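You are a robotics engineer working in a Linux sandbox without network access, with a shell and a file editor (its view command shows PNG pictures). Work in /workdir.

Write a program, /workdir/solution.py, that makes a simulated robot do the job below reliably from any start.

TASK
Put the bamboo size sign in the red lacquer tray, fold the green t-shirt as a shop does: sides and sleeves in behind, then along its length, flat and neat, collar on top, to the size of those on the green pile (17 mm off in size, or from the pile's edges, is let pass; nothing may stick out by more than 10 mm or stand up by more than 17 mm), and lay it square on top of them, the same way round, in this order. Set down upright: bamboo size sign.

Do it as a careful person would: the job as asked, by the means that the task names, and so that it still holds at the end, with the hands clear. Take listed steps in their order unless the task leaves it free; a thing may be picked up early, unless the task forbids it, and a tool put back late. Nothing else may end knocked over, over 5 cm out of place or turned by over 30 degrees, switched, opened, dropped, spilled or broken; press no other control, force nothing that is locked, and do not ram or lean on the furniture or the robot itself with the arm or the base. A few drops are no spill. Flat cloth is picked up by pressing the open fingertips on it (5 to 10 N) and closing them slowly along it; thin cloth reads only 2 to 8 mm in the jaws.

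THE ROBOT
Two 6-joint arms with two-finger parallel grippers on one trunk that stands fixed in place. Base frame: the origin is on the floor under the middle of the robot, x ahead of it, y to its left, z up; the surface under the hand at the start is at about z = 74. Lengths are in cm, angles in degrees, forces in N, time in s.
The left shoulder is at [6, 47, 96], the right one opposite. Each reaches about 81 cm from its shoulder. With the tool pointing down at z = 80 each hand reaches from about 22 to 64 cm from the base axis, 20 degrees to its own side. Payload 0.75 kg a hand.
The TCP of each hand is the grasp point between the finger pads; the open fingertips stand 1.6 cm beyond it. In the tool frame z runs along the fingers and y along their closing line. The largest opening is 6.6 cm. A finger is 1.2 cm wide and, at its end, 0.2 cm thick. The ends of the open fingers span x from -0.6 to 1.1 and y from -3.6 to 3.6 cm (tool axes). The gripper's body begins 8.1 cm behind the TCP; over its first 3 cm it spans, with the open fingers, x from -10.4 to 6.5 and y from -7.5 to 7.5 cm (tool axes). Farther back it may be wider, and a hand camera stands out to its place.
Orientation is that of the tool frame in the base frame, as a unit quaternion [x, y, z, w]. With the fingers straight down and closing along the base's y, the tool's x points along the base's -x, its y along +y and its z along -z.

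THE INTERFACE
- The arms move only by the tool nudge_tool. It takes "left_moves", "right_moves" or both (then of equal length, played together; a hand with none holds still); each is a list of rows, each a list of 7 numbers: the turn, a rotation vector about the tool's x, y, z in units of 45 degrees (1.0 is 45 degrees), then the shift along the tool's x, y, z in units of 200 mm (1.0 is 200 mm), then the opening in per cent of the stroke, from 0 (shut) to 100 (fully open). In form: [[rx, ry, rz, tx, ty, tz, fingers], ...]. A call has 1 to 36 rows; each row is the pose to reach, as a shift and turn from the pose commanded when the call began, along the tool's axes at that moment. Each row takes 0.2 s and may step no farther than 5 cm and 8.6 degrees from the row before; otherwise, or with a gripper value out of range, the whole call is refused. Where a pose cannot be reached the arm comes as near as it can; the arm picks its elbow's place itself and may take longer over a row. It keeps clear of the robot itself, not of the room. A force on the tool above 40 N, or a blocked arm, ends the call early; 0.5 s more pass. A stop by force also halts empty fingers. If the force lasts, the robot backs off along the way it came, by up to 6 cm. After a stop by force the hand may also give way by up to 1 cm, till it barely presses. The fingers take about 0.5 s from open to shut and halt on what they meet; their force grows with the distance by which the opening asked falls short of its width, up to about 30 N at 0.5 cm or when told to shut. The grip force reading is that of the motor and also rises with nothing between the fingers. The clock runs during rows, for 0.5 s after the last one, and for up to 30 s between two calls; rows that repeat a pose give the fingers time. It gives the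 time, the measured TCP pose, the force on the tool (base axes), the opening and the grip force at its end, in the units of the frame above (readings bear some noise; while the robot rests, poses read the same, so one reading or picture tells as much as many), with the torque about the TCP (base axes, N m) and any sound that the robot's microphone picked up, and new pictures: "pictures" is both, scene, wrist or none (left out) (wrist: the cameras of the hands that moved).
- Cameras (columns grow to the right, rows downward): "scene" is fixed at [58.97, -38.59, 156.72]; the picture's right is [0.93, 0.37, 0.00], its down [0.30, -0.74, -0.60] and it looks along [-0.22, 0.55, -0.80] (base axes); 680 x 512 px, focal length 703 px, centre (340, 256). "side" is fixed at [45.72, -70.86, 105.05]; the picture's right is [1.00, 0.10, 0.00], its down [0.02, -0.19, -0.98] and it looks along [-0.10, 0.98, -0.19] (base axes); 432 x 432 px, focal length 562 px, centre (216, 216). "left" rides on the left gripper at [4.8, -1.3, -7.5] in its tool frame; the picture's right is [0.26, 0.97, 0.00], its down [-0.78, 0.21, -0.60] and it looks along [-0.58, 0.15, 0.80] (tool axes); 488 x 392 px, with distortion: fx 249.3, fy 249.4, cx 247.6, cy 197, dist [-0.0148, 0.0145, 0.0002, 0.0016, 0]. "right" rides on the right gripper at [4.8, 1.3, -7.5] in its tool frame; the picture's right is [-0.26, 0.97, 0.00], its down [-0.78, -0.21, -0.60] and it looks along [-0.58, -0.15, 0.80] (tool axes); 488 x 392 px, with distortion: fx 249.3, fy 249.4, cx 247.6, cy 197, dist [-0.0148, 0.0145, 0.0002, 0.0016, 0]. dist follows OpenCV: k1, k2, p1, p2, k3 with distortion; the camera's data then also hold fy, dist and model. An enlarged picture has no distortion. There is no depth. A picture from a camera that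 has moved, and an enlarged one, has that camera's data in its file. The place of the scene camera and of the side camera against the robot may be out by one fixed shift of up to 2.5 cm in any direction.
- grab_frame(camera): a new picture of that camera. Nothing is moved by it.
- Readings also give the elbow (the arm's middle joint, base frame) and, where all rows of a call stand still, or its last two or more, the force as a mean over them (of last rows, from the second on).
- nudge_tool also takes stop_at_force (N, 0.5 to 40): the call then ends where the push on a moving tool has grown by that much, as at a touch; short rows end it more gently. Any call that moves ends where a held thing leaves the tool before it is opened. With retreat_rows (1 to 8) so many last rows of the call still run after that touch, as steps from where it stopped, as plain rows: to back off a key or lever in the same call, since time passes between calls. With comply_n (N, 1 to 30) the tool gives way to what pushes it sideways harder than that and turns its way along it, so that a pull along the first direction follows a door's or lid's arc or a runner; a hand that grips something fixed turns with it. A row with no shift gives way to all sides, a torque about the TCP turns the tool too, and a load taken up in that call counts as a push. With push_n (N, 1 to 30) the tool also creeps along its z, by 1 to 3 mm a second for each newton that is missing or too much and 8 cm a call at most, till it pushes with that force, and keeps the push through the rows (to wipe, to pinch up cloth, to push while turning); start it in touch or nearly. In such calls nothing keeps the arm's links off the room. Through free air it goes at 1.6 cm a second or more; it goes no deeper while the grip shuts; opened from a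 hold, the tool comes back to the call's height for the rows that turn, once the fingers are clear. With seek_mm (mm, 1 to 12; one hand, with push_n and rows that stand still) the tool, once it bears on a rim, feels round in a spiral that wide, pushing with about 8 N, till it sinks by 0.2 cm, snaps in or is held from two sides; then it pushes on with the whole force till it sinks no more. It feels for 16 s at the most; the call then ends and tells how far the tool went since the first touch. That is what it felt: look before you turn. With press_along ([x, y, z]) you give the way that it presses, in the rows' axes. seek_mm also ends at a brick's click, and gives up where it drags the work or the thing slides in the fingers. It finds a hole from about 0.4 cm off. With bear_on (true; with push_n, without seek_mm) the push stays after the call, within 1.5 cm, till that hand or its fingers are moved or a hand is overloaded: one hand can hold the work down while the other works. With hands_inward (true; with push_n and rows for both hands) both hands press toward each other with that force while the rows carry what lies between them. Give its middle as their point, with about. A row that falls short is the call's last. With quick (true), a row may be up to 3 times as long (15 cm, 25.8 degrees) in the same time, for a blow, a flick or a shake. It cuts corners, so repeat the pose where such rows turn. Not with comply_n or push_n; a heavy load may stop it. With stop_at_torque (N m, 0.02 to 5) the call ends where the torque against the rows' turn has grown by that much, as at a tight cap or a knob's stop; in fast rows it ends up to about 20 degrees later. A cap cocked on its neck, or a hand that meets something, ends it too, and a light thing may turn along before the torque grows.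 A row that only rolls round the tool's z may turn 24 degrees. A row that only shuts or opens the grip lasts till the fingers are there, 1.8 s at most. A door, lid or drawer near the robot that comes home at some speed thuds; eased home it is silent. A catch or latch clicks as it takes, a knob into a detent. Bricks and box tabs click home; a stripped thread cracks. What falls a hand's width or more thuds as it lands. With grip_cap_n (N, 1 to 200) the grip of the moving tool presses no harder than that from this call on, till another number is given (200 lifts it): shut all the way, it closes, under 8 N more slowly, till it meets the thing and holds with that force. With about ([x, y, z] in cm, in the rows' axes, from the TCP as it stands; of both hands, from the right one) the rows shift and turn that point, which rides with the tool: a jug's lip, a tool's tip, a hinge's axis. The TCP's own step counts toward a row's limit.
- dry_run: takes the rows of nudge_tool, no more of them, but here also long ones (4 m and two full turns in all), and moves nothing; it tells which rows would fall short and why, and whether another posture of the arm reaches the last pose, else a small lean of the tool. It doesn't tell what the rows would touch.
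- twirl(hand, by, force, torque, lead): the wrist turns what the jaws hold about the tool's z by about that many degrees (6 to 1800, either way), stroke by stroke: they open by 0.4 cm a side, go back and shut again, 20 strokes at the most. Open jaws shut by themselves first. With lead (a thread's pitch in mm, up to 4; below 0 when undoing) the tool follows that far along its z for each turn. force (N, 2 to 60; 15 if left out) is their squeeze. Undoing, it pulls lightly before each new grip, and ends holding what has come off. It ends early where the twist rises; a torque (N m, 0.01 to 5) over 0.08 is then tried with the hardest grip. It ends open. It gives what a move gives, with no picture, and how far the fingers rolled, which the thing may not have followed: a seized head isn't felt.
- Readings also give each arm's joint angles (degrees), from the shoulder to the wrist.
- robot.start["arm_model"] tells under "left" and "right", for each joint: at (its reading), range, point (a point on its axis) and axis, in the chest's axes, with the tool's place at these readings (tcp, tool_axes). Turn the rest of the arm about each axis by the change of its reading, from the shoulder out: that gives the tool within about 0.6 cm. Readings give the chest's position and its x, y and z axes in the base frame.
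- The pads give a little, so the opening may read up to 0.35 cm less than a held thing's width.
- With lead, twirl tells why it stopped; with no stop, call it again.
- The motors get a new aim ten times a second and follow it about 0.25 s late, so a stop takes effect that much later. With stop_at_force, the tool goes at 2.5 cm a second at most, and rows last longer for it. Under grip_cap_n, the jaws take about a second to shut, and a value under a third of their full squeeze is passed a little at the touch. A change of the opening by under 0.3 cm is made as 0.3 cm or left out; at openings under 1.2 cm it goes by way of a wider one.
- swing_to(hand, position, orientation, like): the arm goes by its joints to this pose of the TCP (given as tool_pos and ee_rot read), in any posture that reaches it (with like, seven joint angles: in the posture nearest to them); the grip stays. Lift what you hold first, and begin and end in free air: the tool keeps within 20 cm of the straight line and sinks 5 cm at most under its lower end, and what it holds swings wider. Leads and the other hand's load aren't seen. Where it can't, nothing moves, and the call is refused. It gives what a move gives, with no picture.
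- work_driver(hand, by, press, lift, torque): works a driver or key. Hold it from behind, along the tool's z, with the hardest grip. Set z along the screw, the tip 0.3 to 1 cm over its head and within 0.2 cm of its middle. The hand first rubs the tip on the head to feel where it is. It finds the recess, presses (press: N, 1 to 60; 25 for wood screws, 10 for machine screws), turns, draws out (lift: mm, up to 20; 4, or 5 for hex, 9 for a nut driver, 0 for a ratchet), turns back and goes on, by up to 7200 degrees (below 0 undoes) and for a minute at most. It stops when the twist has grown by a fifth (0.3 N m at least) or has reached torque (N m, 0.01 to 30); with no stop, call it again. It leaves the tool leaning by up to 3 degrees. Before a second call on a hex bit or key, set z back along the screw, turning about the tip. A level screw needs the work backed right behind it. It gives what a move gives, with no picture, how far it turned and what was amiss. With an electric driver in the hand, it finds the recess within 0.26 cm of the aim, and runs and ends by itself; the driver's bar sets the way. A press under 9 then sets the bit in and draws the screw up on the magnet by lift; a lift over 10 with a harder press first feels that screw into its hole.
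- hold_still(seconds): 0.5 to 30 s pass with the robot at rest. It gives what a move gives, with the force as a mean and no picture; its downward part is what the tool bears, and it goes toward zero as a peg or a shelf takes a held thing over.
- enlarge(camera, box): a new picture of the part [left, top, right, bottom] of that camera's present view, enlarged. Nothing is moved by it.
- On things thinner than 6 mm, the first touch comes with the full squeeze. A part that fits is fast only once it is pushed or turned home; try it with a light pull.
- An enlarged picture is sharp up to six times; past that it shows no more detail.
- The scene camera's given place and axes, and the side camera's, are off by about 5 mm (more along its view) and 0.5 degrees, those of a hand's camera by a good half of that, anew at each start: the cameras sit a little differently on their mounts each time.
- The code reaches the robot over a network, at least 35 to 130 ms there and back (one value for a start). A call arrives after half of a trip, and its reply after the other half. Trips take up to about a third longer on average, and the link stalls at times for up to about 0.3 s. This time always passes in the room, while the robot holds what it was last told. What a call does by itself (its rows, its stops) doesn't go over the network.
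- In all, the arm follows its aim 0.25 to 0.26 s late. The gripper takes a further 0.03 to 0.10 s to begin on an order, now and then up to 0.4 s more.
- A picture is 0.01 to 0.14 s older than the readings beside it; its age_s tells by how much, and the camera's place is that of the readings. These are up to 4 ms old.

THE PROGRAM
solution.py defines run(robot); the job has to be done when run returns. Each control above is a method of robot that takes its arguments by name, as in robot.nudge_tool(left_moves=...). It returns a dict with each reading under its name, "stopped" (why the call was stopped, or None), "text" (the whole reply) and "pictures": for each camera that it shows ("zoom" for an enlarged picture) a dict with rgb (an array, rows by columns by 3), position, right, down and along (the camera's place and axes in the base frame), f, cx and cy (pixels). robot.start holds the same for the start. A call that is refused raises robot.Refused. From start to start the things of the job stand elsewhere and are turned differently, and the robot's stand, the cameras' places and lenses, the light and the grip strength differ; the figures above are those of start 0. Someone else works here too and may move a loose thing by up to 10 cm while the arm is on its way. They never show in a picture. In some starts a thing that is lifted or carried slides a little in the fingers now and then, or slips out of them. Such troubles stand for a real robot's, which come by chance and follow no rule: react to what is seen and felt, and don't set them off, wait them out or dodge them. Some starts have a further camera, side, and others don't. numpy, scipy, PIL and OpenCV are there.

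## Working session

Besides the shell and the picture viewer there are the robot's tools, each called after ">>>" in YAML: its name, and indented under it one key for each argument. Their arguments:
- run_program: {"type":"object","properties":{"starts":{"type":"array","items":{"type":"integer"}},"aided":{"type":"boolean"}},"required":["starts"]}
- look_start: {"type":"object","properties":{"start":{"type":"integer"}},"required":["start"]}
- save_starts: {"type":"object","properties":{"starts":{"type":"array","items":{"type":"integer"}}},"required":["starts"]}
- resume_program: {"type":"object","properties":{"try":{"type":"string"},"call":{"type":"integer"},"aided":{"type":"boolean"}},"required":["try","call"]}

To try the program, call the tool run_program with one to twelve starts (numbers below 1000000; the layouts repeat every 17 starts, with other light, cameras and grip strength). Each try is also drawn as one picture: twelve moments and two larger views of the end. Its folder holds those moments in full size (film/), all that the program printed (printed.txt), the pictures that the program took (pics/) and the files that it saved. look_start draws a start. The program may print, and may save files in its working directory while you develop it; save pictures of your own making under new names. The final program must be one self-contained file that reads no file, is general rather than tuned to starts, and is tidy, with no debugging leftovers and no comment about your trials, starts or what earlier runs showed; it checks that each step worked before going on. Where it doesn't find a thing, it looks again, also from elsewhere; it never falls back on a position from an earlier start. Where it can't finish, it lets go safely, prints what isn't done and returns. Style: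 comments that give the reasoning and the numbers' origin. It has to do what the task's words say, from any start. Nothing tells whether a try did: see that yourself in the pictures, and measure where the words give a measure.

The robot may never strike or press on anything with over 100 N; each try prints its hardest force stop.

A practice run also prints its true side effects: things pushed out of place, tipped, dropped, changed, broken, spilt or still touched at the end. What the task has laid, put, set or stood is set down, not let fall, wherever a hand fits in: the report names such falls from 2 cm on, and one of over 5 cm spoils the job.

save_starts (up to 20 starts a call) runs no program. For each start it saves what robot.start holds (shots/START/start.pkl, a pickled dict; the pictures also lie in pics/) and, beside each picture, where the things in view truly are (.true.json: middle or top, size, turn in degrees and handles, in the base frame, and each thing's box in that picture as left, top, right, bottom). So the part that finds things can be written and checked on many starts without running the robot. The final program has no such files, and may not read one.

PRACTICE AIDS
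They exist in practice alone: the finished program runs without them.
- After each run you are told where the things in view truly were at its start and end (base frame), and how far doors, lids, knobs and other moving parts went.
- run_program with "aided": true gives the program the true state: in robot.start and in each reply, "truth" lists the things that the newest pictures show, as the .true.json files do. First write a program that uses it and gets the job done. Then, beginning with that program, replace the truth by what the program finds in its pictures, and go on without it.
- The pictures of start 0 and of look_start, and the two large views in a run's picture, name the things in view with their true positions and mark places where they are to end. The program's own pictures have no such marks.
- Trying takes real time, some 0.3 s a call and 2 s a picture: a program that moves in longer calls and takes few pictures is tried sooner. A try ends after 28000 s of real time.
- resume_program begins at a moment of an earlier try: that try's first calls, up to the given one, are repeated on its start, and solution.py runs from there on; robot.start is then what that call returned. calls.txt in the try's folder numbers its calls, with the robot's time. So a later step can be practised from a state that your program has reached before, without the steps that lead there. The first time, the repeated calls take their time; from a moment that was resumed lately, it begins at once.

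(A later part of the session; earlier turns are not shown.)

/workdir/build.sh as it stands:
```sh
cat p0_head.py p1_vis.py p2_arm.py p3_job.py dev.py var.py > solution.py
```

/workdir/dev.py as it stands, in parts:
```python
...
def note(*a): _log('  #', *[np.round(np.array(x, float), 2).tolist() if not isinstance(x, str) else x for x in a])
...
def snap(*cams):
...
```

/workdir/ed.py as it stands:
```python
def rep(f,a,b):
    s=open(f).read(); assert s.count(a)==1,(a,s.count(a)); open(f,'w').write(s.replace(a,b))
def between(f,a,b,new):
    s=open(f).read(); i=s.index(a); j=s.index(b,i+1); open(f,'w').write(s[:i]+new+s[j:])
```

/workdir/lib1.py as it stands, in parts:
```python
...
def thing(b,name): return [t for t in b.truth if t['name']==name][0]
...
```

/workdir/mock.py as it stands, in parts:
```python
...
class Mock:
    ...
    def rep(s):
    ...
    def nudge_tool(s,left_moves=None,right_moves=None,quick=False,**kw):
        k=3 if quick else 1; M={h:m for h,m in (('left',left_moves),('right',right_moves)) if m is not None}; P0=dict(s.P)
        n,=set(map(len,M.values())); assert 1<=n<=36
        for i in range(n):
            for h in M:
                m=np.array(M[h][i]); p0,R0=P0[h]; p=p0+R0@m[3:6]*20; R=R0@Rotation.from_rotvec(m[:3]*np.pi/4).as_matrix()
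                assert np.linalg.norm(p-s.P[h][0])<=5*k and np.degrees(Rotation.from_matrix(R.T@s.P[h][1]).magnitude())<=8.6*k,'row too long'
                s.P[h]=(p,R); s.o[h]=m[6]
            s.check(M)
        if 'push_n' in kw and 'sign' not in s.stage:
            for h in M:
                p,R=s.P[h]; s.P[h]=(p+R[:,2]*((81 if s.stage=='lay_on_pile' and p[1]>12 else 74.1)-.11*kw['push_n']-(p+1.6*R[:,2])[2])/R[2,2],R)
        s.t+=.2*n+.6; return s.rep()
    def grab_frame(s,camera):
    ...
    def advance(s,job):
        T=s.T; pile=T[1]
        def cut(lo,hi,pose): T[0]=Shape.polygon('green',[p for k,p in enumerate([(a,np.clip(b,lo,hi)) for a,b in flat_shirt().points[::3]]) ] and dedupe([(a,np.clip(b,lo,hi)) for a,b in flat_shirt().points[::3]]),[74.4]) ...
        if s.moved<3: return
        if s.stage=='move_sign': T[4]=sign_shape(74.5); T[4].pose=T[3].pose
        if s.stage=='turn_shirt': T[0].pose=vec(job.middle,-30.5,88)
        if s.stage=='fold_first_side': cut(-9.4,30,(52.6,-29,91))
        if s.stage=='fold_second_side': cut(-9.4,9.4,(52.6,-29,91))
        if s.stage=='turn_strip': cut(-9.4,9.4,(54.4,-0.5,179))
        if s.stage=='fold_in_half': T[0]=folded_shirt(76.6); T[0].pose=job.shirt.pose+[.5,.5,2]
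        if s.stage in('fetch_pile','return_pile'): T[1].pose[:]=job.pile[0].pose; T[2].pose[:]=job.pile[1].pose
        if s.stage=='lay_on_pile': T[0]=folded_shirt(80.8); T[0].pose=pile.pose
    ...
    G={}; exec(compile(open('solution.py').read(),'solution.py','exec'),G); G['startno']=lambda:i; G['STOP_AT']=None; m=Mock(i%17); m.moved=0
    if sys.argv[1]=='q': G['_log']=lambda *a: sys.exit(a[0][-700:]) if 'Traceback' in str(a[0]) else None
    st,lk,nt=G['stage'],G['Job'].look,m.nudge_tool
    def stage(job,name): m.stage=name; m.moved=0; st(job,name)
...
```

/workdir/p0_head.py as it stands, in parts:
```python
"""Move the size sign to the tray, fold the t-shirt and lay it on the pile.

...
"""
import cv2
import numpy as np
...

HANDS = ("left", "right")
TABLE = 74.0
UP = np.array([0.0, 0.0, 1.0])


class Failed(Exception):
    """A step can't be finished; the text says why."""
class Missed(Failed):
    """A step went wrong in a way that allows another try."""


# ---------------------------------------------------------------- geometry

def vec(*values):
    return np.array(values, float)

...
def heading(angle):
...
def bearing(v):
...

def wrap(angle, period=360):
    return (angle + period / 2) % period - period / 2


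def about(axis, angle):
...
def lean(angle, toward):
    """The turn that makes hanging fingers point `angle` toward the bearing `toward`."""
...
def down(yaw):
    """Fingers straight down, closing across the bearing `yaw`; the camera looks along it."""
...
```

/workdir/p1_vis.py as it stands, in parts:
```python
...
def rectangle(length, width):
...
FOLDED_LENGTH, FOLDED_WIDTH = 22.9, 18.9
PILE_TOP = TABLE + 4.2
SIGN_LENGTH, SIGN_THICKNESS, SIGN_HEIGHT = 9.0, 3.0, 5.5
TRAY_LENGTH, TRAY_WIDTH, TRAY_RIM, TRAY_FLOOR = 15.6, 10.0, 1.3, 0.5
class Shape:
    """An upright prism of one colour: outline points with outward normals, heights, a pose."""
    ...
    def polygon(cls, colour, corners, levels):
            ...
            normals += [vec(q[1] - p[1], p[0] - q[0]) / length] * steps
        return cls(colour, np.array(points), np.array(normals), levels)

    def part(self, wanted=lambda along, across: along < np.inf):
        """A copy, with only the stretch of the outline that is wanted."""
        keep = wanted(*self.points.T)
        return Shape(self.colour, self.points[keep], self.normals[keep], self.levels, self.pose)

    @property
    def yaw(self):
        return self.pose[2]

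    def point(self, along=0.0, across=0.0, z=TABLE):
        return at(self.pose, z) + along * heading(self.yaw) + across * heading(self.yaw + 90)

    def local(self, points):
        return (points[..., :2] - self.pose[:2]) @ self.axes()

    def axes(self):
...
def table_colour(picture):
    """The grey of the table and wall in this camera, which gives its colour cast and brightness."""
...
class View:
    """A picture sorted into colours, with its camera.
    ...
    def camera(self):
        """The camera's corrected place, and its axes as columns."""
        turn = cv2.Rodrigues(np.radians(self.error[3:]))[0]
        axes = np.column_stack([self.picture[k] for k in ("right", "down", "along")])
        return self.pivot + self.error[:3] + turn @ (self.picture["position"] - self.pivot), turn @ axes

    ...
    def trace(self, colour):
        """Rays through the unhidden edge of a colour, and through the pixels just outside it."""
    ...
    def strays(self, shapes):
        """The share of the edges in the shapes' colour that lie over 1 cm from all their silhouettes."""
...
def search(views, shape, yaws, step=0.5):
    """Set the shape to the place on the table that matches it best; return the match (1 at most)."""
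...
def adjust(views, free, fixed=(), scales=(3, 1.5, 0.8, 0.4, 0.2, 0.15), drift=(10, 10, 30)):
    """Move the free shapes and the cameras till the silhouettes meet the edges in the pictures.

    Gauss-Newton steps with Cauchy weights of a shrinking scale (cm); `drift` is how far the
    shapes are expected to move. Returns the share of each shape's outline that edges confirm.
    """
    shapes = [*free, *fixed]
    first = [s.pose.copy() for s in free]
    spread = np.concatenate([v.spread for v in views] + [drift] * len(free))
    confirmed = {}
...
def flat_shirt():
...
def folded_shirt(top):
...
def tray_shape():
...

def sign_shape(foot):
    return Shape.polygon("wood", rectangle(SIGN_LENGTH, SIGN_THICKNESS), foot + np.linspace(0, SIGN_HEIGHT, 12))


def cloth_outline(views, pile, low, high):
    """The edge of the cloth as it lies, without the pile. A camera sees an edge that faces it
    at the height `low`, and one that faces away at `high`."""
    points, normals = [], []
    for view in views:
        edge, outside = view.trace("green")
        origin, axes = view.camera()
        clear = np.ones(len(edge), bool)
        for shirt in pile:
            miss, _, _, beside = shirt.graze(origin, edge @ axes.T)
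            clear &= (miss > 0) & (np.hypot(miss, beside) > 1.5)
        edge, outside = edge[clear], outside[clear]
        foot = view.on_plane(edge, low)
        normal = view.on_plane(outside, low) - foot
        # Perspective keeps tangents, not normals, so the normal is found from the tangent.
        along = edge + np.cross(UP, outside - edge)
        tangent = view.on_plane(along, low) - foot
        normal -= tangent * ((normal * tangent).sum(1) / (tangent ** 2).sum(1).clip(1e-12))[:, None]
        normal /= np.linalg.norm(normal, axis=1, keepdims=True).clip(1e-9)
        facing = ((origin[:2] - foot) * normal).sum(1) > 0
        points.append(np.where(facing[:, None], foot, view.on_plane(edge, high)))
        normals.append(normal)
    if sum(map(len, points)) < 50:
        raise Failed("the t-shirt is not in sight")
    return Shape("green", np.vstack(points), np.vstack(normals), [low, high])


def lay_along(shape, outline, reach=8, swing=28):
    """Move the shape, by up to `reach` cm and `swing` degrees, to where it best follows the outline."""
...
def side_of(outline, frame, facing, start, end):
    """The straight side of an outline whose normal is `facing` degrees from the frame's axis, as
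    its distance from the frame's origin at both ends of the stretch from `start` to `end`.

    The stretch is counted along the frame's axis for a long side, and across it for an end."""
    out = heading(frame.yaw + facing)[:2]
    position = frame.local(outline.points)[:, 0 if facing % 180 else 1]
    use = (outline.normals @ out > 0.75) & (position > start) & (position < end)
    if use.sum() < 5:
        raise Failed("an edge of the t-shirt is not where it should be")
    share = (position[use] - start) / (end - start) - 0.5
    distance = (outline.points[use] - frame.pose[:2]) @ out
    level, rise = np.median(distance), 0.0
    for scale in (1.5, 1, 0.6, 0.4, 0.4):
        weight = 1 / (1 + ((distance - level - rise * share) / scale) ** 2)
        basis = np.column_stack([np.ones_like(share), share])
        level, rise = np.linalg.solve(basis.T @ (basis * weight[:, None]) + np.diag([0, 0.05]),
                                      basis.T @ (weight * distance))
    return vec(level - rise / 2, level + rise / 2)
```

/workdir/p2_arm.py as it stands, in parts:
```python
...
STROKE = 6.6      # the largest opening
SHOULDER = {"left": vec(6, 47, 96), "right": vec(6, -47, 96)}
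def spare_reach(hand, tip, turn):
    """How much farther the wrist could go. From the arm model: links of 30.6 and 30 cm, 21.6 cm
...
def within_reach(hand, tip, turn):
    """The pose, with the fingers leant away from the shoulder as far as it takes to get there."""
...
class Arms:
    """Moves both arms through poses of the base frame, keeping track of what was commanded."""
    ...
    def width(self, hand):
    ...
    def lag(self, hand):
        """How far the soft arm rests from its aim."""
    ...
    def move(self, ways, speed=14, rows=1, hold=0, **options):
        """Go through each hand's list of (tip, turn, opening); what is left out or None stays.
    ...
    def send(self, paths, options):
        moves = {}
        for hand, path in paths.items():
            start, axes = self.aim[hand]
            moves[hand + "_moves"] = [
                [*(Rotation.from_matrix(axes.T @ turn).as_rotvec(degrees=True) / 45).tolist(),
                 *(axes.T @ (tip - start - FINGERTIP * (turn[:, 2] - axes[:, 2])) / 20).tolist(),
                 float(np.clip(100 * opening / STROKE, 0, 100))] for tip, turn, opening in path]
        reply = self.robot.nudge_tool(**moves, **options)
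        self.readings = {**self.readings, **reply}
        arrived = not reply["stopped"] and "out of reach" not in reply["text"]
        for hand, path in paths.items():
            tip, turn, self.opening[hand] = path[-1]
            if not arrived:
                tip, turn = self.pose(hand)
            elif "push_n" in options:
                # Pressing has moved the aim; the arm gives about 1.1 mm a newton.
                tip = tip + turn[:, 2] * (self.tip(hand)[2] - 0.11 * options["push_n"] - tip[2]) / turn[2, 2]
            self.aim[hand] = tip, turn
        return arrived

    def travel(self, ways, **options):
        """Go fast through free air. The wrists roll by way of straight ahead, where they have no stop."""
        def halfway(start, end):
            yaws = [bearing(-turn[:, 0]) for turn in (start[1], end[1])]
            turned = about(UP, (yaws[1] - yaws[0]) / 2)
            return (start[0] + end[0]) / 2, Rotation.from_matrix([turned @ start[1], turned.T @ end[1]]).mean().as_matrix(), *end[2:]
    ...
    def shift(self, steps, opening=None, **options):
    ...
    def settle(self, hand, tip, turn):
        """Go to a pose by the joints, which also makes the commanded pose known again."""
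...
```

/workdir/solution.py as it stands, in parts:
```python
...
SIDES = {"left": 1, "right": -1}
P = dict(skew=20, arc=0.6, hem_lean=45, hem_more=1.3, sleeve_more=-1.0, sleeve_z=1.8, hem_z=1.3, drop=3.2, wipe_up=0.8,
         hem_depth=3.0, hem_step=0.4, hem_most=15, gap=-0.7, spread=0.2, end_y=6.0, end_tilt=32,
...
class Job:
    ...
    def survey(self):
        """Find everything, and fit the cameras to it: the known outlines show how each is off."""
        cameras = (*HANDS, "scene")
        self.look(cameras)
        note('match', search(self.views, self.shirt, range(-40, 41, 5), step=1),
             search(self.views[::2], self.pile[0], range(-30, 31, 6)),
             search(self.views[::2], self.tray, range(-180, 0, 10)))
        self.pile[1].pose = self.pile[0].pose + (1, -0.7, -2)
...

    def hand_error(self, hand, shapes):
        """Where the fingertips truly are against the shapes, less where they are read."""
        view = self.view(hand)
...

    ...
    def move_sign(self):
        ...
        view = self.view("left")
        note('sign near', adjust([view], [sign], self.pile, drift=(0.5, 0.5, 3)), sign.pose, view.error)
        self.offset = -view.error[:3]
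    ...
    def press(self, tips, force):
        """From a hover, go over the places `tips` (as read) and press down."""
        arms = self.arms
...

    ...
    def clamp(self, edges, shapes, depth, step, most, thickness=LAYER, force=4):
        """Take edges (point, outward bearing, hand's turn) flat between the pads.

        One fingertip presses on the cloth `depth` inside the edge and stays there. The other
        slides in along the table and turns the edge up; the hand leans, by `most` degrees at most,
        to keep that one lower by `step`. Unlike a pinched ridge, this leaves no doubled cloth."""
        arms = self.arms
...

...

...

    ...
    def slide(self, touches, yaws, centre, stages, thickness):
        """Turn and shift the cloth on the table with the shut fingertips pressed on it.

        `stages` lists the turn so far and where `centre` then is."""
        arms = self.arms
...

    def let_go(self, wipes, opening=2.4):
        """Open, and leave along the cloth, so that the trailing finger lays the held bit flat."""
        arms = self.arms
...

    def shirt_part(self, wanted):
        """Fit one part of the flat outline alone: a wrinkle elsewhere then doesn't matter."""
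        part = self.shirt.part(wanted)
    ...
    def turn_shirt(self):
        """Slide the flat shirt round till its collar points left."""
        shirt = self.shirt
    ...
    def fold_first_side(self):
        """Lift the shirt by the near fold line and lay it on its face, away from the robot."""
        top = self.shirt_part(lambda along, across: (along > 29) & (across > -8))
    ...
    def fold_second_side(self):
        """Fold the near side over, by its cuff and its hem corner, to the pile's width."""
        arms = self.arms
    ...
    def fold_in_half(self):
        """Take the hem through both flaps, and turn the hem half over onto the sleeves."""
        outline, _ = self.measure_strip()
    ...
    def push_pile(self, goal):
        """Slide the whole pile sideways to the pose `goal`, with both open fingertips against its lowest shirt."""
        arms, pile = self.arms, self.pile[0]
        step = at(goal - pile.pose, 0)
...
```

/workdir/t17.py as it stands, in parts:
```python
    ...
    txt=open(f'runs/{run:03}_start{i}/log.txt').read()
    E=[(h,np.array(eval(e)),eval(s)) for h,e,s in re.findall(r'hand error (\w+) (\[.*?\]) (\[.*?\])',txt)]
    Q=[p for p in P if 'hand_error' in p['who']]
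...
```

```bash
cd /workdir && cp p2_arm.py old/p2_arm_016.py && cat > p0_new.txt <<'E'
"""Put the size sign in the tray, fold the t-shirt and lay it on the pile.

After the sign, the shirt is slid a quarter turn, so that each hand has one end of it.
Lifted along the first fold line and laid down the other way, it lies on its face with
one side folded in. The second side is folded over, the strip is slid another quarter
turn, and its hem half is folded onto the sleeves. Both hands then lift the packet by
that crease and lay it on the pile, which turns it face up again. The right hand can't
reach the pile where it stands, so the pile is slid nearer for this, and back afterwards.

Lengths are in cm and angles in degrees, in the base frame. A hand's pose is that of
the point between its fingertips. Sizes of things were measured on the things.
"""
import contextlib

E
python3 - <<'E'
from ed import *
s=open('p0_head.py').read(); open('p0_head.py','w').write(open('p0_new.txt').read()+s[s.index('import cv2'):])
rep('p0_head.py','''    """A step went wrong in a way that allows another try."""
''','''    """A step went wrong in a way that allows another try."""


def expect(condition, otherwise, kind=Failed):
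    if not condition:
        raise kind(otherwise)
''')
rep('p0_head.py','''HANDS = ("left", "right")
''','''HANDS = ("left", "right")
SIDES = {"left": 1, "right": -1}
CAMERAS = (*HANDS, "scene")
''')
rep('p0_head.py','''def wrap(angle''','''def apart(p, q):
    """The distance as seen from above."""
    return np.hypot(p[0] - q[0], p[1] - q[1])


def wrap(angle''')
rep('p2_arm.py','''            self.aim[hand] = tip, turn
        return arrived
''','''            self.aim[hand] = tip, turn
        expect(not reply["stopped"] or "left the tool" in reply["stopped"], "a hand has met something", Missed)
        return arrived

    def reach(self, ways, **options):
        """Go through (tip, turn) poses, leaning the fingers where a place is too far."""
        return self.move({hand: [within_reach(hand, *pose) for pose in way] for hand, way in ways.items()}, **options)
''')
rep('p1_vis.py','''    @property
    def yaw(self):''','''    def fixed_to(self, pose):
        """A copy of an outline given in the base frame, which moves with the pose from now on."""
        frame = Shape(self.colour, self.points, self.normals, self.levels, pose)
        return Shape(self.colour, frame.local(self.points), self.normals @ frame.axes(), self.levels, pose)

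    @property
    def yaw(self):''')
rep('p1_vis.py','''def sign_shape(foot):
    return Shape.polygon("wood", rectangle(SIGN_LENGTH, SIGN_THICKNESS), foot + np.linspace(0, SIGN_HEIGHT, 12))
''','''def sign_shape(foot, thickness=SIGN_THICKNESS, height=SIGN_HEIGHT):
    return Shape.polygon("wood", rectangle(SIGN_LENGTH, thickness), foot + np.linspace(0, height, 12))
''')
rep('p1_vis.py','''    if sum(map(len, points)) < 50:
        raise Failed("the t-shirt is not in sight")
''','''    expect(sum(map(len, points)) >= 50, "the t-shirt is not in sight", Missed)
''')
rep('p1_vis.py','''    if use.sum() < 5:
        raise Failed("an edge of the t-shirt is not where it should be")
''','''    expect(use.sum() >= 5, "an edge of the t-shirt is not where it should be")
''')
E
rm p0_new.txt
cat > p3_job.py <<'E'
# ---------------------------------------------------------------- the job

# From the first poses the two hand cameras together see the pile, the tray and all the work.
LOOKOUT = {"left": (vec(31, 39, 116), down(-90)), "right": (vec(40, -37, 114), down(78))}
SECOND_LOOKOUT = {"left": (vec(32, 30, 112), down(0)), "right": (vec(30, -14, 112), down(0))}

# By how many cm and degrees a camera is truly off its reading.
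HAND_ERROR = (0.6, 2.5)
SCENE_ERROR = (1.3, 0.5)
KNOWN_ERROR = (0.05, 0.1)  # once it has been fitted at that very pose
MOVED_ERROR = (0.6, 1.8)   # once it has been fitted at another pose,
LASTING = vec(0, 0, 0, 0.3, 0.3, 0.8)  # where this share of its error stays: mostly the wrist's roll

LEAST_MATCH = 0.4          # a thing matches its own outline by 0.6 to 0.9
CLOSE = (1.2, 0.6, 0.3, 0.2)  # scales for a fit that begins within 2 cm

LAYER = 0.4                # thickness of the cloth
NECK = 43.8                # from the hem to the back of the neck
STRIP_WIDTH = FOLDED_WIDTH - 0.7  # between the fold lines; the folds bulge by the rest
HEM_WIDTH = STRIP_WIDTH - 1.7     # the hem half is narrower, so that it stays hidden

# Two hands side by side on an edge that runs across. They lean, to keep their bodies apart.
HEM_TURNS = {"left": lean(32, -90) @ down(90), "right": lean(32, 90) @ down(-90)}
CREASE_TURNS = {"left": lean(17, -90) @ down(-90), "right": lean(23, 90) @ down(-90)}
P = dict(hem_more=1.2, sleeve_more=-0.7, sleeve_z=2.4, hem_z=1.7, land=3.1, dip=4.9, end=0.6, nudge=None, look_lean=6)


def abreast(turns, half, offsets, origin, yaw, path):
    """Poses for both hands, `half` to each side of a path of (along `yaw`, up, lean) from `origin`."""
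    return {hand: [(origin + about(UP, yaw) @ vec(along, side * half, up) + offsets[hand],
                    about(UP, yaw) @ lean(angle, 0) @ turns[hand]) for along, up, angle in path]
            for hand, side in SIDES.items()}


def far_edge(outline, frame, turns, half):
    """Two grips (point, outward bearing, hand's turn) on the end that lies behind the frame's origin."""
    end, ahead = side_of(outline, frame, 180, -7, 7), wrap(frame.yaw - 180)
    return {hand: (frame.point(-np.interp(-side * half, (-7, 7), end), -side * half), ahead, about(UP, ahead) @ turns[hand])
            for hand, side in SIDES.items()}


class Job:
    def __init__(self, robot):
        self.robot, self.arms = robot, Arms(robot)
        self.grey, self.errors, self.views = {}, {}, {}
        self.shirt, self.tray, self.sign = flat_shirt(), tray_shape(), sign_shape(PILE_TOP)
        self.pile = [folded_shirt(PILE_TOP), folded_shirt(PILE_TOP - 2.1)]
        self.middle = None  # x of the table's middle
        self.collar = None  # outline of the strip's collar end, with its origin at the neck
        self.home = None    # the pile's own place
        self.trail = {}     # the poses that what is held has come through
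        self.tries = 0

    def attempt(self, step):
        for self.tries in range(3):
            try:
                return step()
            except Missed as miss:
                print(f"Trying again: {miss}.")
                note('MISSED', str(miss))
                self.put_back()
                self.look()
        self.tries += 1
        return step()

    def put_back(self):
        """Take what is held back the way it came, let go of it and lift the hands."""
        arms, trail, self.trail = self.arms, self.trail, {}
        if trail:
            arms.reach({hand: way[::-1] for hand, way in trail.items()}, speed=10)
        low = [hand for hand in HANDS if arms.tip(hand)[2] < TABLE + 15]
        if low:
            arms.move({hand: [(None, None, max(arms.opening[hand], arms.width(hand) + 2.5))] for hand in low})
            arms.shift(dict.fromkeys(low, 9 * UP))

    # ------------------------------------------------------------ looking

    def view(self, camera, at_lookout=False):
        picture = self.robot.grab_frame(camera=camera)["pictures"][camera]
        grey = self.grey.setdefault(camera, table_colour(picture))
        pivot = self.arms.tip(camera) if camera in HANDS else vec(*picture["position"])
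        if camera not in self.errors:
            return View(picture, grey, pivot, HAND_ERROR if camera in HANDS else SCENE_ERROR)
        if at_lookout or camera not in HANDS:
            return View(picture, grey, pivot, KNOWN_ERROR, self.errors[camera])
        return View(picture, grey, pivot, MOVED_ERROR, LASTING * self.errors[camera])

    def look(self):
        arms = self.arms
        arms.travel({hand: [(*LOOKOUT[hand], STROKE)] for hand in HANDS}, hold=2)
        for hand in HANDS:
            if np.linalg.norm(arms.tip(hand) - LOOKOUT[hand][0]) > 1.8:  # more than sag and friction
                arms.settle(hand, *LOOKOUT[hand])
        self.views = {camera: self.view(camera, at_lookout=True) for camera in CAMERAS}

    def seen_by(self, cameras):
        return [self.views[camera] for camera in cameras]

    def find(self, name, shape, yaws, cameras=("left", "scene"), step=0.5):
        """Set the shape on the thing. If the last pictures don't show it, look from elsewhere."""
        match = search(self.seen_by(cameras), shape, yaws, step)
        note('find', name, match, shape.pose)
        if match < LEAST_MATCH:
            self.arms.travel({hand: [SECOND_LOOKOUT[hand]] for hand in HANDS}, hold=2)
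            match = search([self.view(camera) for camera in cameras], shape, yaws, step)
            self.look()
        expect(match >= LEAST_MATCH, f"the {name} can't be found")

    def cloth(self, low, high):
        return cloth_outline(self.seen_by(HANDS), self.pile, TABLE + low, TABLE + high)

    def survey(self):
        """Find everything, and fit the cameras to it: the known outlines show how each is off."""
        self.look()
        self.find("t-shirt", self.shirt, range(-40, 41, 5), CAMERAS, step=1)
        self.find("green pile", self.pile[0], range(-30, 31, 6))
        self.find("tray", self.tray, range(-180, 0, 10))
        self.pile[1].pose = self.pile[0].pose + (1, -0.7, -2)  # the lower shirt juts out by about this
        seen = adjust(self.seen_by(CAMERAS), [self.shirt, self.tray, *self.pile])
        note('seen', seen)
        expect(seen[0] > 0.5, "the t-shirt doesn't lie flat", Missed)
        for camera, view in self.views.items():
            view.expected, view.spread = view.error.copy(), np.repeat(KNOWN_ERROR, 3)
            self.errors[camera] = view.expected
        note('errors', *self.errors.values())
        note('poses', self.shirt.pose, self.tray.pose, *(p.pose for p in self.pile))
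        # The pile's middle is 16 cm from the front of a table that is 55 cm deep.
        self.middle = self.pile[0].pose[0] + 11.2

    def hand_error(self, hand, shapes):
        """Where the fingertips truly are against the shapes, less where they are read."""
        view = self.view(hand)
        adjust([view], [], shapes, CLOSE)
        note('hand error', hand, view.error, [view.strays(shapes)], len(view.trace("green")[0]))
        # If a fresh look has just shown the same, it is only the cloth's bulges that don't fit.
        expect(view.strays(shapes) < 0.7 or self.tries > 0, "the t-shirt has been moved", Missed)
        return at(view.error, 0)

    # ------------------------------------------------------------ holding

    def check_grip(self, hands, least, most):
        arms = self.arms
        arms.move({hand: [(None,)] for hand in hands})  # gives the jaws time
        expect(all(least < arms.width(hand) < most for hand in hands), "the jaws haven't got it", Missed)
        self.trail = {hand: [arms.pose(hand)] for hand in hands}

    def carry(self, ways, speed=12, exact=False, hold=0):
        """Carry what is held through (tip, turn) poses; `exact` makes up for the arms' present lag."""
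        arms = self.arms
        if exact:
            lags = np.array([arms.lag(hand) for hand in ways])
            note('lag', *lags)
            lags[:, 1] = lags[:, 1].mean()  # the rest is the pull of the cloth between the hands
            ways = {hand: [(tip + lag, turn) for tip, turn in ways[hand]] for hand, lag in zip(ways, lags)}
        for _ in range(3):
            lead, way = next(iter(ways.items()))
            passed = len(way)
            if not arms.reach(ways, speed=speed, hold=hold):
                # Cloth that settles in the jaws may stop a call; a pose out of reach is left out.
                nearest = np.argmin([np.linalg.norm(tip - arms.tip(lead)) for tip, _ in way])
                passed = nearest if arms.readings["stopped"] else nearest + 1
            for hand in ways:
                self.trail[hand] += ways[hand][:passed]
            expect(all(arms.width(hand) > 0.08 for hand in ways), "it has slipped out of the jaws", Missed)
            if passed == len(way):
                return
            ways = {hand: ways[hand][passed:] for hand in ways}
        raise Missed("the arms can't go that way")

    def let_go(self, wipes, opening=2.4):
        """Open, and leave along the cloth, so that the trailing finger lays the held bit flat."""
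        self.trail = {}
        self.arms.move({hand: [(None, None, opening)] for hand in wipes})
        snap('side')
        self.arms.shift(wipes, speed=12)
        self.arms.shift(dict.fromkeys(wipes, vec(0.7, 0, 7)))  # a rising arm trails 0.7 cm toward the robot

    # ------------------------------------------------------------ the sign

    def find_sign(self):
        """Find the sign, on the pile or lower down. Returns whether it is in the tray."""
        views = self.seen_by(CAMERAS)
        for foot in (PILE_TOP, TABLE + TRAY_FLOOR):
            self.sign = sign_shape(foot)
            self.find("sign", self.sign, range(-180, 0, 10))
            if all(abs(self.pile[0].local(self.sign.pose)) < (FOLDED_LENGTH / 2, FOLDED_WIDTH / 2)):
                break
        fallen = sign_shape(foot, SIGN_HEIGHT, SIGN_THICKNESS)
        fallen.pose = self.sign.pose.copy()
        misfits = []
        for shape in (self.sign, fallen):
            adjust(views, [shape])
            misfits.append(np.mean([view.strays([shape]) for view in views]))
        note('sign', foot, self.sign.pose, misfits, self.tray.local(self.sign.pose))
        expect(misfits[0] <= misfits[1], "the sign has fallen over")
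        return all(abs(self.tray.local(self.sign.pose)) < ((TRAY_LENGTH - SIGN_LENGTH) / 2, (TRAY_WIDTH - SIGN_THICKNESS) / 2))

    def plan_placing(self, angles=(20, 30, 40)):
        """The lean of the grip on the sign, and the sign's yaw and place in the tray.

        The hand leans in the sign's own plane, which keeps the pads flat on it, brings a far
        tray within reach and keeps the hand's body off the wall behind it."""
        tray = self.tray
        yaw = wrap(tray.yaw + 90, 180) - 90
        # The wall is 28 cm behind the table's middle, and in any case behind the tray.
        behind = max((tray.points @ tray.axes().T)[:, 0].max() + tray.pose[0], self.middle + 25)
        choices = []
        for angle in angles:
            for twist in (0, 10, -10, 20, -20):
                for nearer in (0, 0.6, 1.2):
                    place = tray.point(z=TABLE + 3) - nearer * heading(yaw + 90)
                    turn = lean(angle, yaw + twist) @ down(yaw + twist)
                    body = (place - 9.7 * turn[:, 2])[0] + 7.5 * abs(turn[0, 1])
                    trouble = max(1.5 - spare_reach("left", place, turn), 0) + max(body - behind, 0)
                    choices.append((10 * trouble + nearer + abs(twist) / 12 + angle / 30, angle, yaw + twist, place))
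        return min(choices, key=lambda choice: choice[0])[1:]

    def take_sign(self, angle):
        """Grip the sign a little under its middle and lift it; returns the grip's height over its foot."""
        arms, sign = self.arms, self.sign
        foot, yaw = sign.levels[0], wrap(sign.yaw + 90, 180) - 90
        above = sign.point(z=PILE_TOP + 10.2) - 3.5 * heading(yaw)
        arms.travel({"left": [(above, lean(angle, yaw) @ down(yaw), STROKE)]}, hold=2)
        view = self.view("left")
        seen = adjust([view], [sign], self.pile, drift=(0.5, 0.5, 3))[0]
        note('sign near', seen, sign.pose, view.error)
        expect(seen > 0.6 and np.linalg.norm(view.error[:3]) < 1.5, "the sign has been moved", Missed)
        grip = sign.point(z=foot + 2.2) + 0.5 * heading(yaw) - at(view.error, 0)
        for height in (4.5, 0):
            arms.move({"left": [(grip + height * UP + arms.lag("left"),)]})
        arms.move({"left": [(None, None, 0)]})
        self.check_grip(["left"], SIGN_THICKNESS - 0.6, SIGN_THICKNESS + 0.4)
        tip, turn = arms.tip("left"), arms.aim["left"][1]
        self.carry({"left": [(tip + (PILE_TOP - foot + 2.8) * UP, turn)]})
        return tip[2] - foot

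    def place_sign(self, angle, held):
        arms, tray = self.arms, self.tray

        def pose(foot, error=0):
            _, yaw, place = self.plan_placing([angle])
            return at(place, foot + held) + 0.5 * heading(yaw) - error, lean(angle, yaw) @ down(yaw)

        for _ in range(3):
            self.carry({"left": [pose(PILE_TOP + 2.3)]}, hold=1)
            views = [self.view("left"), self.view("right", at_lookout=True), self.view("scene")]
            before = tray.pose.copy()
            seen = adjust(views, [tray], scales=CLOSE, drift=(1, 1, 3))[0]
            note('tray', seen, tray.pose, views[0].error, held)
            if seen < 0.6:
                expect(search(views, tray, range(-180, 0, 10)) > LEAST_MATCH, "the tray has been moved", Missed)
            elif apart(tray.pose, before) < 1.5:
                break
        else:
            raise Missed("the tray can't be made out")
        self.carry({"left": [pose(TABLE + TRAY_FLOOR + height, at(views[0].error, 0)) for height in (4, 1.3)]}, speed=8)
        arms.shift({"left": -1.3 * UP}, rows=4, hold=2, push_n=2)
        self.trail = {}
        arms.move({"left": [(None, None, 5.5)]})
        arms.shift({"left": 9 * UP})

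    def move_sign(self):
        if self.tries:
            self.find_tray()
        if not self.find_sign():
            angle = self.plan_placing()[0]
            self.place_sign(angle, self.take_sign(angle))
            self.look()
            self.find_tray()
            expect(self.find_sign(), "the sign doesn't stand in the tray", Missed)

    def find_tray(self):
        if adjust(self.seen_by(CAMERAS), [self.tray], scales=CLOSE, drift=(1, 1, 3))[0] < 0.7:
            self.find("tray", self.tray, range(-180, 0, 10))
            adjust(self.seen_by(CAMERAS), [self.tray])

    # ------------------------------------------------------------ handling cloth

    def hover(self, grips, opening, outline, height=2.5):
        """Bring the hands over their grips (tip, turn), and fit their cameras to the cloth's outline.
        Returns for each hand what has to be added to a true place to get its reading."""
        arms = self.arms
        arms.travel({hand: [(tip + (height + 7) * UP, turn, opening)] for hand, (tip, turn) in grips.items()})
        arms.move({hand: [(tip + height * UP, turn)] for hand, (tip, turn) in grips.items()}, hold=1)
        expect(all(apart(arms.tip(hand), grips[hand][0]) < 3 for hand in grips), "the t-shirt is out of reach")
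        return {hand: -self.hand_error(hand, [outline, *self.pile]) for hand in grips}

    def press(self, tips, force):
        """From a hover, go over the places `tips` (as read) and press down."""
        arms = self.arms
        # The last 1.2 cm are crept along the fingers, which may lean.
        fingers = {hand: arms.aim[hand][1][:, 2] for hand in tips}
        steps = {hand: at(tip - arms.tip(hand) + 1.2 * fingers[hand] / fingers[hand][2], -1.8) for hand, tip in tips.items()}
        arms.shift(steps, rows=2, hold=3 + force, push_n=force)

    def shut(self, ways, force, rows):
        if not self.arms.move(ways, rows=rows, push_n=force):
            self.arms.move({hand: [(None, None, 0)] for hand in ways})

    def pinch(self, grips, outline):
        """Pinch up a ridge of flat cloth. It reads 0.2 to 0.4 cm in the jaws; empty ones read 0."""
        arms = self.arms
        offsets, empty = self.hover(grips, 3.6, outline), HANDS
        for opening in (None, 4.0, 4.4):
            if opening:
                arms.shift(dict.fromkeys(empty, 3.5 * UP), opening)
            self.press({hand: grips[hand][0] + offsets[hand] for hand in empty}, 7)
            self.shut({hand: [(arms.aim[hand][0] - 0.1 * UP, None, 0)] for hand in empty}, 7, rows=5)
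            empty = [hand for hand in HANDS if arms.width(hand) <= 0.12]
            if not empty:
                break
        self.check_grip(HANDS, 0.12, 1.5)

    def clamp(self, edges, outline, depth, step, most, thickness=LAYER, force=4):
        """Take edges (point, outward bearing, hand's turn) flat between the pads.

        One fingertip presses on the cloth `depth` inside the edge and stays there. The other
        slides in along the table and turns the edge up; the hand leans, by `most` degrees at most,
        to keep that one lower by `step`. Unlike a pinched ridge, this leaves no doubled cloth."""
        arms = self.arms
        opening = min(depth + 2.2, STROKE)

        def pose(hand, share):
            point, out, turn = edges[hand]
            half = opening * (1 - share) / 2
            angle = min(np.arctan2(step, 2 * half), np.radians(most))
            tip = at(point + (half * np.cos(angle) - depth) * heading(out), TABLE + half * np.sin(angle))
            return within_reach(hand, tip, lean(np.degrees(angle), out + 180) @ turn)

        grips = {hand: pose(hand, 0) for hand in edges}
        offsets = self.hover(grips, opening, outline, height=2.3 + thickness / 2)
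        self.press({hand: grips[hand][0] + offsets[hand] for hand in edges}, force)
        ways = {hand: [] for hand in edges}
        for hand, way in ways.items():
            # The arm trails its aim by half a centimetre.
            start = arms.aim[hand][0] - grips[hand][0] - 0.5 * heading(edges[hand][1])
            for share in np.arange(1, 7) / 6:
                tip, turn = pose(hand, share)
                way.append((start + tip, turn, opening * (1 - share)))
        self.shut(ways, force, rows=1)
        snap(*edges)
        return offsets

    def slide(self, touches, yaws, centre, stages, thickness):
        """Turn and shift the cloth on the table with the shut fingertips pressed on it.

        `stages` lists the turn so far and where `centre` then is; the hands end at `yaws`."""
        arms, whole = self.arms, stages[-1][0]
        self.hover({hand: within_reach(hand, touches[hand] + thickness * UP, down(yaws[hand] - whole)) for hand in HANDS},
                   0, self.cloth(0.3, 0.8 * thickness), height=2)
        self.press(touches, 3)
        between = (touches["left"] + touches["right"]) / 2
        ways = {}
        for hand, touch in touches.items():
            # The hands aim 0.8 cm farther apart each, or their lag would push up a wrinkle.
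            arm = touch - centre + 0.8 * heading(bearing(touch - between))
            ways[hand] = [(at(place + about(UP, angle) @ arm, arms.aim[hand][0][2]), down(yaws[hand] - whole + angle))
                          for angle, place in stages]
        arms.reach(ways, rows=2, push_n=3)
        arms.shift(dict.fromkeys(HANDS, 6 * UP), speed=20)
        self.look()

    # ------------------------------------------------------------ folding

    def find_shirt(self):
        self.find("t-shirt", self.shirt, range(-40, 121, 5), HANDS, step=1)
        seen = adjust(self.seen_by(HANDS), [self.shirt], self.pile)[0]
        note('shirt', seen, self.shirt.pose)
        expect(seen > 0.4, "the t-shirt doesn't lie flat")

    def shirt_part(self, wanted):
        """Fit one part of the flat outline alone: a wrinkle elsewhere then doesn't matter."""
        part = self.shirt.part(wanted)
        lay_along(part, self.cloth(0.25, 0.25))
        seen = adjust(self.seen_by(HANDS), [part], self.pile, CLOSE, drift=(2, 2, 5))[0]
        note('part', part.pose, seen)
        expect(seen > 0.4, "the t-shirt doesn't lie flat")
        return part

    def turn_shirt(self):
        """Slide the flat shirt round till its collar points left."""
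        self.find_shirt()
        shirt, middle = self.shirt, self.middle
        centre = shirt.point(NECK / 2 + 0.6)
        # The left hand takes the shoulder, or as near to it as it reaches with a small lean.
        along = next((a for a in range(36, 16, -1) if apart(shirt.point(a, 16), SHOULDER["left"]) < 71.5), 16)
        touches = {"left": shirt.point(along, min(16, middle - 26)), "right": shirt.point(8, -10)}
        # The shirt first moves right, so that its sleeve passes the pile.
        aside = min(centre[1], -11.5)
        stages = [((90 - shirt.yaw) * s, vec(np.interp(s, (0, 0.25, 0.6, 1), (centre[0], middle, middle - 1, middle)),
                                             np.interp(s, (0, 0.13, 0.5, 1), (centre[1], aside, aside, -8)), TABLE))
                  for s in np.arange(1, 13) / 12]
        self.slide(touches, {"left": 20, "right": 110}, centre, stages, LAYER)
        self.find_shirt()
        expect(abs(shirt.yaw - 90) < 12 and apart(shirt.point(NECK / 2), stages[-1][1]) < 6,
               "the t-shirt hasn't followed the hands", Missed)

    def fold_first_side(self):
        """Lift the shirt by the near fold line and lay it on its face, away from the robot."""
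        arms = self.arms
        if self.tries:
            self.find_shirt()
        top = self.shirt_part(lambda along, across: (along > 29) & (across > -8))
        hem = self.shirt_part(lambda along, across: (along < 9) & (across > -17))
        # The folded edge comes to lie 1.25 and 0.6 cm inside the pinches: the bend takes this much.
        points = {"left": top.point(39, STRIP_WIDTH / 2 + 1.25), "right": hem.point(3.5, HEM_WIDTH / 2 + 0.6)}
        turns = {"left": down(top.yaw - 180), "right": down(hem.yaw)}
        self.pinch({hand: within_reach(hand, points[hand] + LAYER * UP, turns[hand]) for hand in HANDS}, self.cloth(0.25, 0.25))
        # The hands aim 2.3 cm wider than they hold, which the soft arms turn into a light pull.
        ys = {"left": 11, "right": 11 - 2.3 - apart(arms.tip("left"), arms.tip("right"))}

        def pose(hand, x, height, angle=0):
            return vec(x, ys[hand], TABLE + height), lean(angle, 0) @ down(-90 * SIDES[hand])

        # The cloth hangs 36 cm. The way down keeps it taut, so that it is drawn flat as it lands.
        self.carry({hand: [(at(arms.aim[hand][0], TABLE + 4), down(-90 * SIDES[hand])), pose(hand, points[hand][0], 17),
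                           pose(hand, 29, 32), pose(hand, 23.5, 39)] for hand in HANDS}, speed=18)
        path = ((25, 36), (31.5, 28.5), (39, 23.5), (47.5, 17, 2.5), (54.5, 9.5, 9.5), (58.5, 4, 13.5), (61, 1.5, 16))
        self.carry({hand: [pose(hand, *place) for place in path] for hand in HANDS}, speed=14)
        self.trail = {}
        arms.move({hand: [(None, None, 2.4)] for hand in HANDS})
        snap('side')
        arms.reach({hand: [pose(hand, 63.5, 2.4, 32), pose(hand, 63, 9, 32)] for hand in HANDS}, speed=12)
        self.shirt.pose = vec(62 - STRIP_WIDTH / 2, ys["right"] - 3.2, 90)
        self.look()

    def fold_second_side(self):
        """Fold the near side over, by its cuff and its hem corner, to the pile's width."""
        sleeve = self.shirt_part(lambda along, across: across > 17)
        body = self.shirt_part(lambda along, across: (along < 23) & (across > 0))
        far = side_of(self.cloth(0.6, 1.1), body, -90, 1, 41)
        note('far', far)
        expect(all(abs(far - STRIP_WIDTH / 2) < 4.5), "the first side hasn't come to lie on its fold line")
        fold = [body.point(along, across) for along, across in zip((1, 41), vec(HEM_WIDTH, STRIP_WIDTH) - far)]
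        axis = bearing(fold[1] - fold[0])
        over, depth = heading(axis - 90), 2.4
        # The cuff slants, so that hand is turned by 20 degrees; the fold mirrors this.
        edges = {"left": (sleeve.point(32.3, 25.15), sleeve.yaw + 110, down(sleeve.yaw - 160)),
                 "right": (body.point(2.2, 16.55), body.yaw + 90, down(body.yaw))}
        offsets = self.clamp(edges, self.cloth(0.3, 0.4), depth, step=0.65, most=8)
        self.check_grip(HANDS, 0.1, 1.5)
        # How each hand ends: its lean, its height (the cuff lands on six layers, the hem on two),
        # and how far it goes beyond the grip's mirror image.
        endings = {"left": (35, P['sleeve_z'], P['sleeve_more']), "right": (45, P['hem_z'], P['hem_more'])}
        ways, wipes = {}, {}
        for hand, (point, out, turn) in edges.items():
            angle, height, more = endings[hand]
            start = point - depth * heading(out)
            radius = (fold[0] - start) @ over
            twist = -2 * wrap(out - axis - 90)
            # The arc is flattened to 0.6 of its radius, so that it doesn't lift the body.
            ways[hand] = [(start + offsets[hand] + over * (radius + more / 2) * (1 - np.cos(np.pi * s))
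                           + UP * (0.6 * radius * np.sin(np.pi * s) + 0.8 + (height - 0.8) * s),
                           about(UP, twist * s) @ lean(8 - (8 + angle) * s, out + 180) @ turn) for s in np.arange(1, 9) / 8]
            wipes[hand] = 3.5 * heading(out + 180 + twist) + 0.3 * UP
        self.carry({hand: way[:6] for hand, way in ways.items()}, speed=14)
        self.carry({hand: way[6:] for hand, way in ways.items()}, exact=True)
        note('ends', *(self.arms.tip(h) - ways[h][-1][0] for h in HANDS))
        self.let_go(wipes)
        self.look()
        snap('side')
        outline = self.find_strip()
        self.collar = outline.fixed_to(at(self.shirt.point(NECK), self.shirt.yaw)).part(
            lambda along, across: (abs(along + 2) < 7) & (abs(across) < 13))

    def find_strip(self):
        """Set the shirt's frame on the folded strip, and return its outline."""
        strip = Shape.polygon("green", [(a + NECK / 2, b) for a, b in rectangle(NECK, STRIP_WIDTH)], [TABLE + 0.6])
        self.find("t-shirt with its sides folded in", strip, range(70, 201, 5), HANDS, step=1)
        outline = self.cloth(0.4, 1.0)
        for _ in range(2):
            left, right = side_of(outline, strip, 90, 1, 41), side_of(outline, strip, -90, 1, 41)
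            ends = [strip.point(along, across) for along, across in zip((1, 41), (left - right) / 2)]
            yaw = bearing(ends[1] - ends[0])
            hem = side_of(outline, strip, 180, -7, 7).mean()
            strip.pose = at(ends[0] - (1 + hem) * heading(yaw), strip.yaw + wrap(yaw - strip.yaw))
        self.shirt.pose = strip.pose
        note('strip', strip.pose, left + right)
        expect(all(abs(left + right - (HEM_WIDTH, STRIP_WIDTH)) < 4), "the sides haven't folded to the pile's width")
        return outline

    def turn_strip(self):
        """Slide the strip round till it lies between the arms, its collar toward the robot and
        its hem, at x = 53.5, within reach of both."""
        self.find_strip()
        strip = self.shirt
        centre = strip.point(22.5)
        stages = [((180 - strip.yaw) * s, vec(np.interp(s, (0, 0.25, 0.5, 0.8, 1), np.minimum(centre[0], (99, 46.8, 44, 43, 31))),
                                              np.interp(s, (0, 0.4, 1), (centre[1], centre[1], -0.3)), TABLE))
                  for s in np.arange(1, 13) / 12]
        self.slide({"left": strip.point(27, 2), "right": strip.point(3, -3)}, {"left": 0, "right": 108}, centre, stages, 3 * LAYER)
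        self.find_strip()
        expect(abs(strip.yaw - 180) < 10 and apart(strip.point(22.5), stages[-1][1]) < 5,
               "the t-shirt hasn't followed the hands", Missed)

    def fold_in_half(self):
        """Take the hem through both flaps, and turn the hem half over onto the sleeves."""
        arms, strip, collar, half = self.arms, self.shirt, self.collar, 5.7
        outline = self.find_strip()
        offsets = self.clamp(far_edge(outline, strip, HEM_TURNS, half), outline, depth=3, step=0.4, most=15, thickness=2 * LAYER)
        self.check_grip(HANDS, 0.15, 2)

        def along(*path):
            return abreast(HEM_TURNS, half + 0.3, offsets, collar.point(), wrap(collar.yaw - 180), path)

        # The collar hangs over the table's edge. Lifting the hem away from the robot draws the
        # neck to x = 25.5; 40.8 cm of cloth lie between it and the hands.
        slack = strip.point()[0] - 25.5
        collar.pose = at(strip.point(slack), strip.yaw)
        self.carry(along((slack - 1.5, 5, 2), (33, 12.5, 11)))
        self.carry(along((35.6, 16, 15)), exact=True)
        snap('scene')
        pulled_to = np.mean([arms.tip(hand) - offsets[hand] for hand in HANDS], 0)
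        self.carry(along((28, 19, 12), (21, 20.5, 12), (14.5, 16, P['look_lean'])), hold=2)
        # The strip may have swung on the way. Before the crease forms, see where the collar is.
        views = [self.view(camera) for camera in CAMERAS]
        seen = adjust(views, [collar], self.pile, (2, *CLOSE), drift=(1.5, 2, 2.5))[0]
        note('collar', seen, collar.pose, bearing(collar.point() - pulled_to) % 360, views[0].error, views[1].error, *offsets.values())
        collar.pose[2] = bearing(collar.point() - pulled_to) % 360
        offsets = dict.fromkeys(HANDS, -at(views[0].error + views[1].error, 0) / 2)
        self.carry(along((12.5, 16, 9), (7, 12, 8), (P['land'] + 1.3, 6.5, 5)), exact=True)
        snap('left', 'right', 'scene')
        self.carry(along((P['land'], 3.0, 3)), speed=6, exact=True)
        self.let_go(dict.fromkeys(HANDS, 2.8 * heading(collar.yaw) + 1.0 * UP))
        # The hands part before they turn, or their bodies would meet.
        arms.move({hand: [(vec(34, side * 20, TABLE + 24), lean(25, -120 * side) @ down(side * 30))]
                   for hand, side in SIDES.items()}, speed=45, quick=True)
        strip.pose = at(collar.point(-21.4), collar.yaw)
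        self.look()
        snap('side')
        self.find_packet()

    def find_packet(self):
        """Set the shirt's frame on the middle of the crease, and return the packet's outline."""
        packet, outline = self.shirt, self.cloth(0.6, 2.0)
        for _ in range(2):
            left, right = side_of(outline, packet, 90, 2.5, 17.5), side_of(outline, packet, -90, 2.5, 17.5)
            crease = side_of(outline, packet, 180, -7, 7)
            slant = np.degrees((np.diff(left - right)[0] / 15 + np.diff(crease)[0] / 14) / 3)
            packet.pose = at(packet.point(-crease.mean(), (left - right)[0] / 2), packet.yaw + slant)
        note('packet', packet.pose, left, right, crease, packet.local(self.collar.pose))
        expect(abs((left + right).mean() - FOLDED_WIDTH) < 3.5, "the hem half hasn't come to lie on the other")
        return outline

    # ------------------------------------------------------------ the pile

    def fit_pile(self, others=()):
        if self.tries:  # a push may have ended halfway
            top = self.pile[0].part()
            lay_along(top, cloth_outline(self.seen_by(CAMERAS), [], TABLE + 1, PILE_TOP - 0.6), reach=10, swing=12)
            for shirt in self.pile[::-1]:
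                shirt.pose = shirt.pose + top.pose - self.pile[0].pose
        seen = adjust(self.seen_by(CAMERAS), self.pile, others, (1.5, 0.8, 0.4, 0.2), drift=(1.5, 1.5, 6))
        note('pile', seen, *(p.pose for p in self.pile))

    def push_pile(self, goal, bias, others=()):
        """Slide the whole pile sideways to the pose `goal`, with both open fingertips against its lowest
        shirt. Its side isn't straight, so the hand is turned by `bias` to keep it from turning."""
        arms, pile = self.arms, self.pile[0]
        if self.tries:
            self.fit_pile(others)
        step, across = at(goal - pile.pose, 0), pile.local(goal)[1]
        if abs(across) < 1.8:
            return
        toward = pile.yaw + 90 * np.sign(across)
        # The push goes through the middle of the two shirts, and clear of the table.
        middle = (pile.point() + self.pile[1].point()) / 2
        slant = np.clip(pile.local(goal)[0] / abs(across), -0.4, 0.4)
        touch = at(middle - (heading(toward) + slant * heading(pile.yaw)) * FOLDED_WIDTH / 2, TABLE + 1.45)
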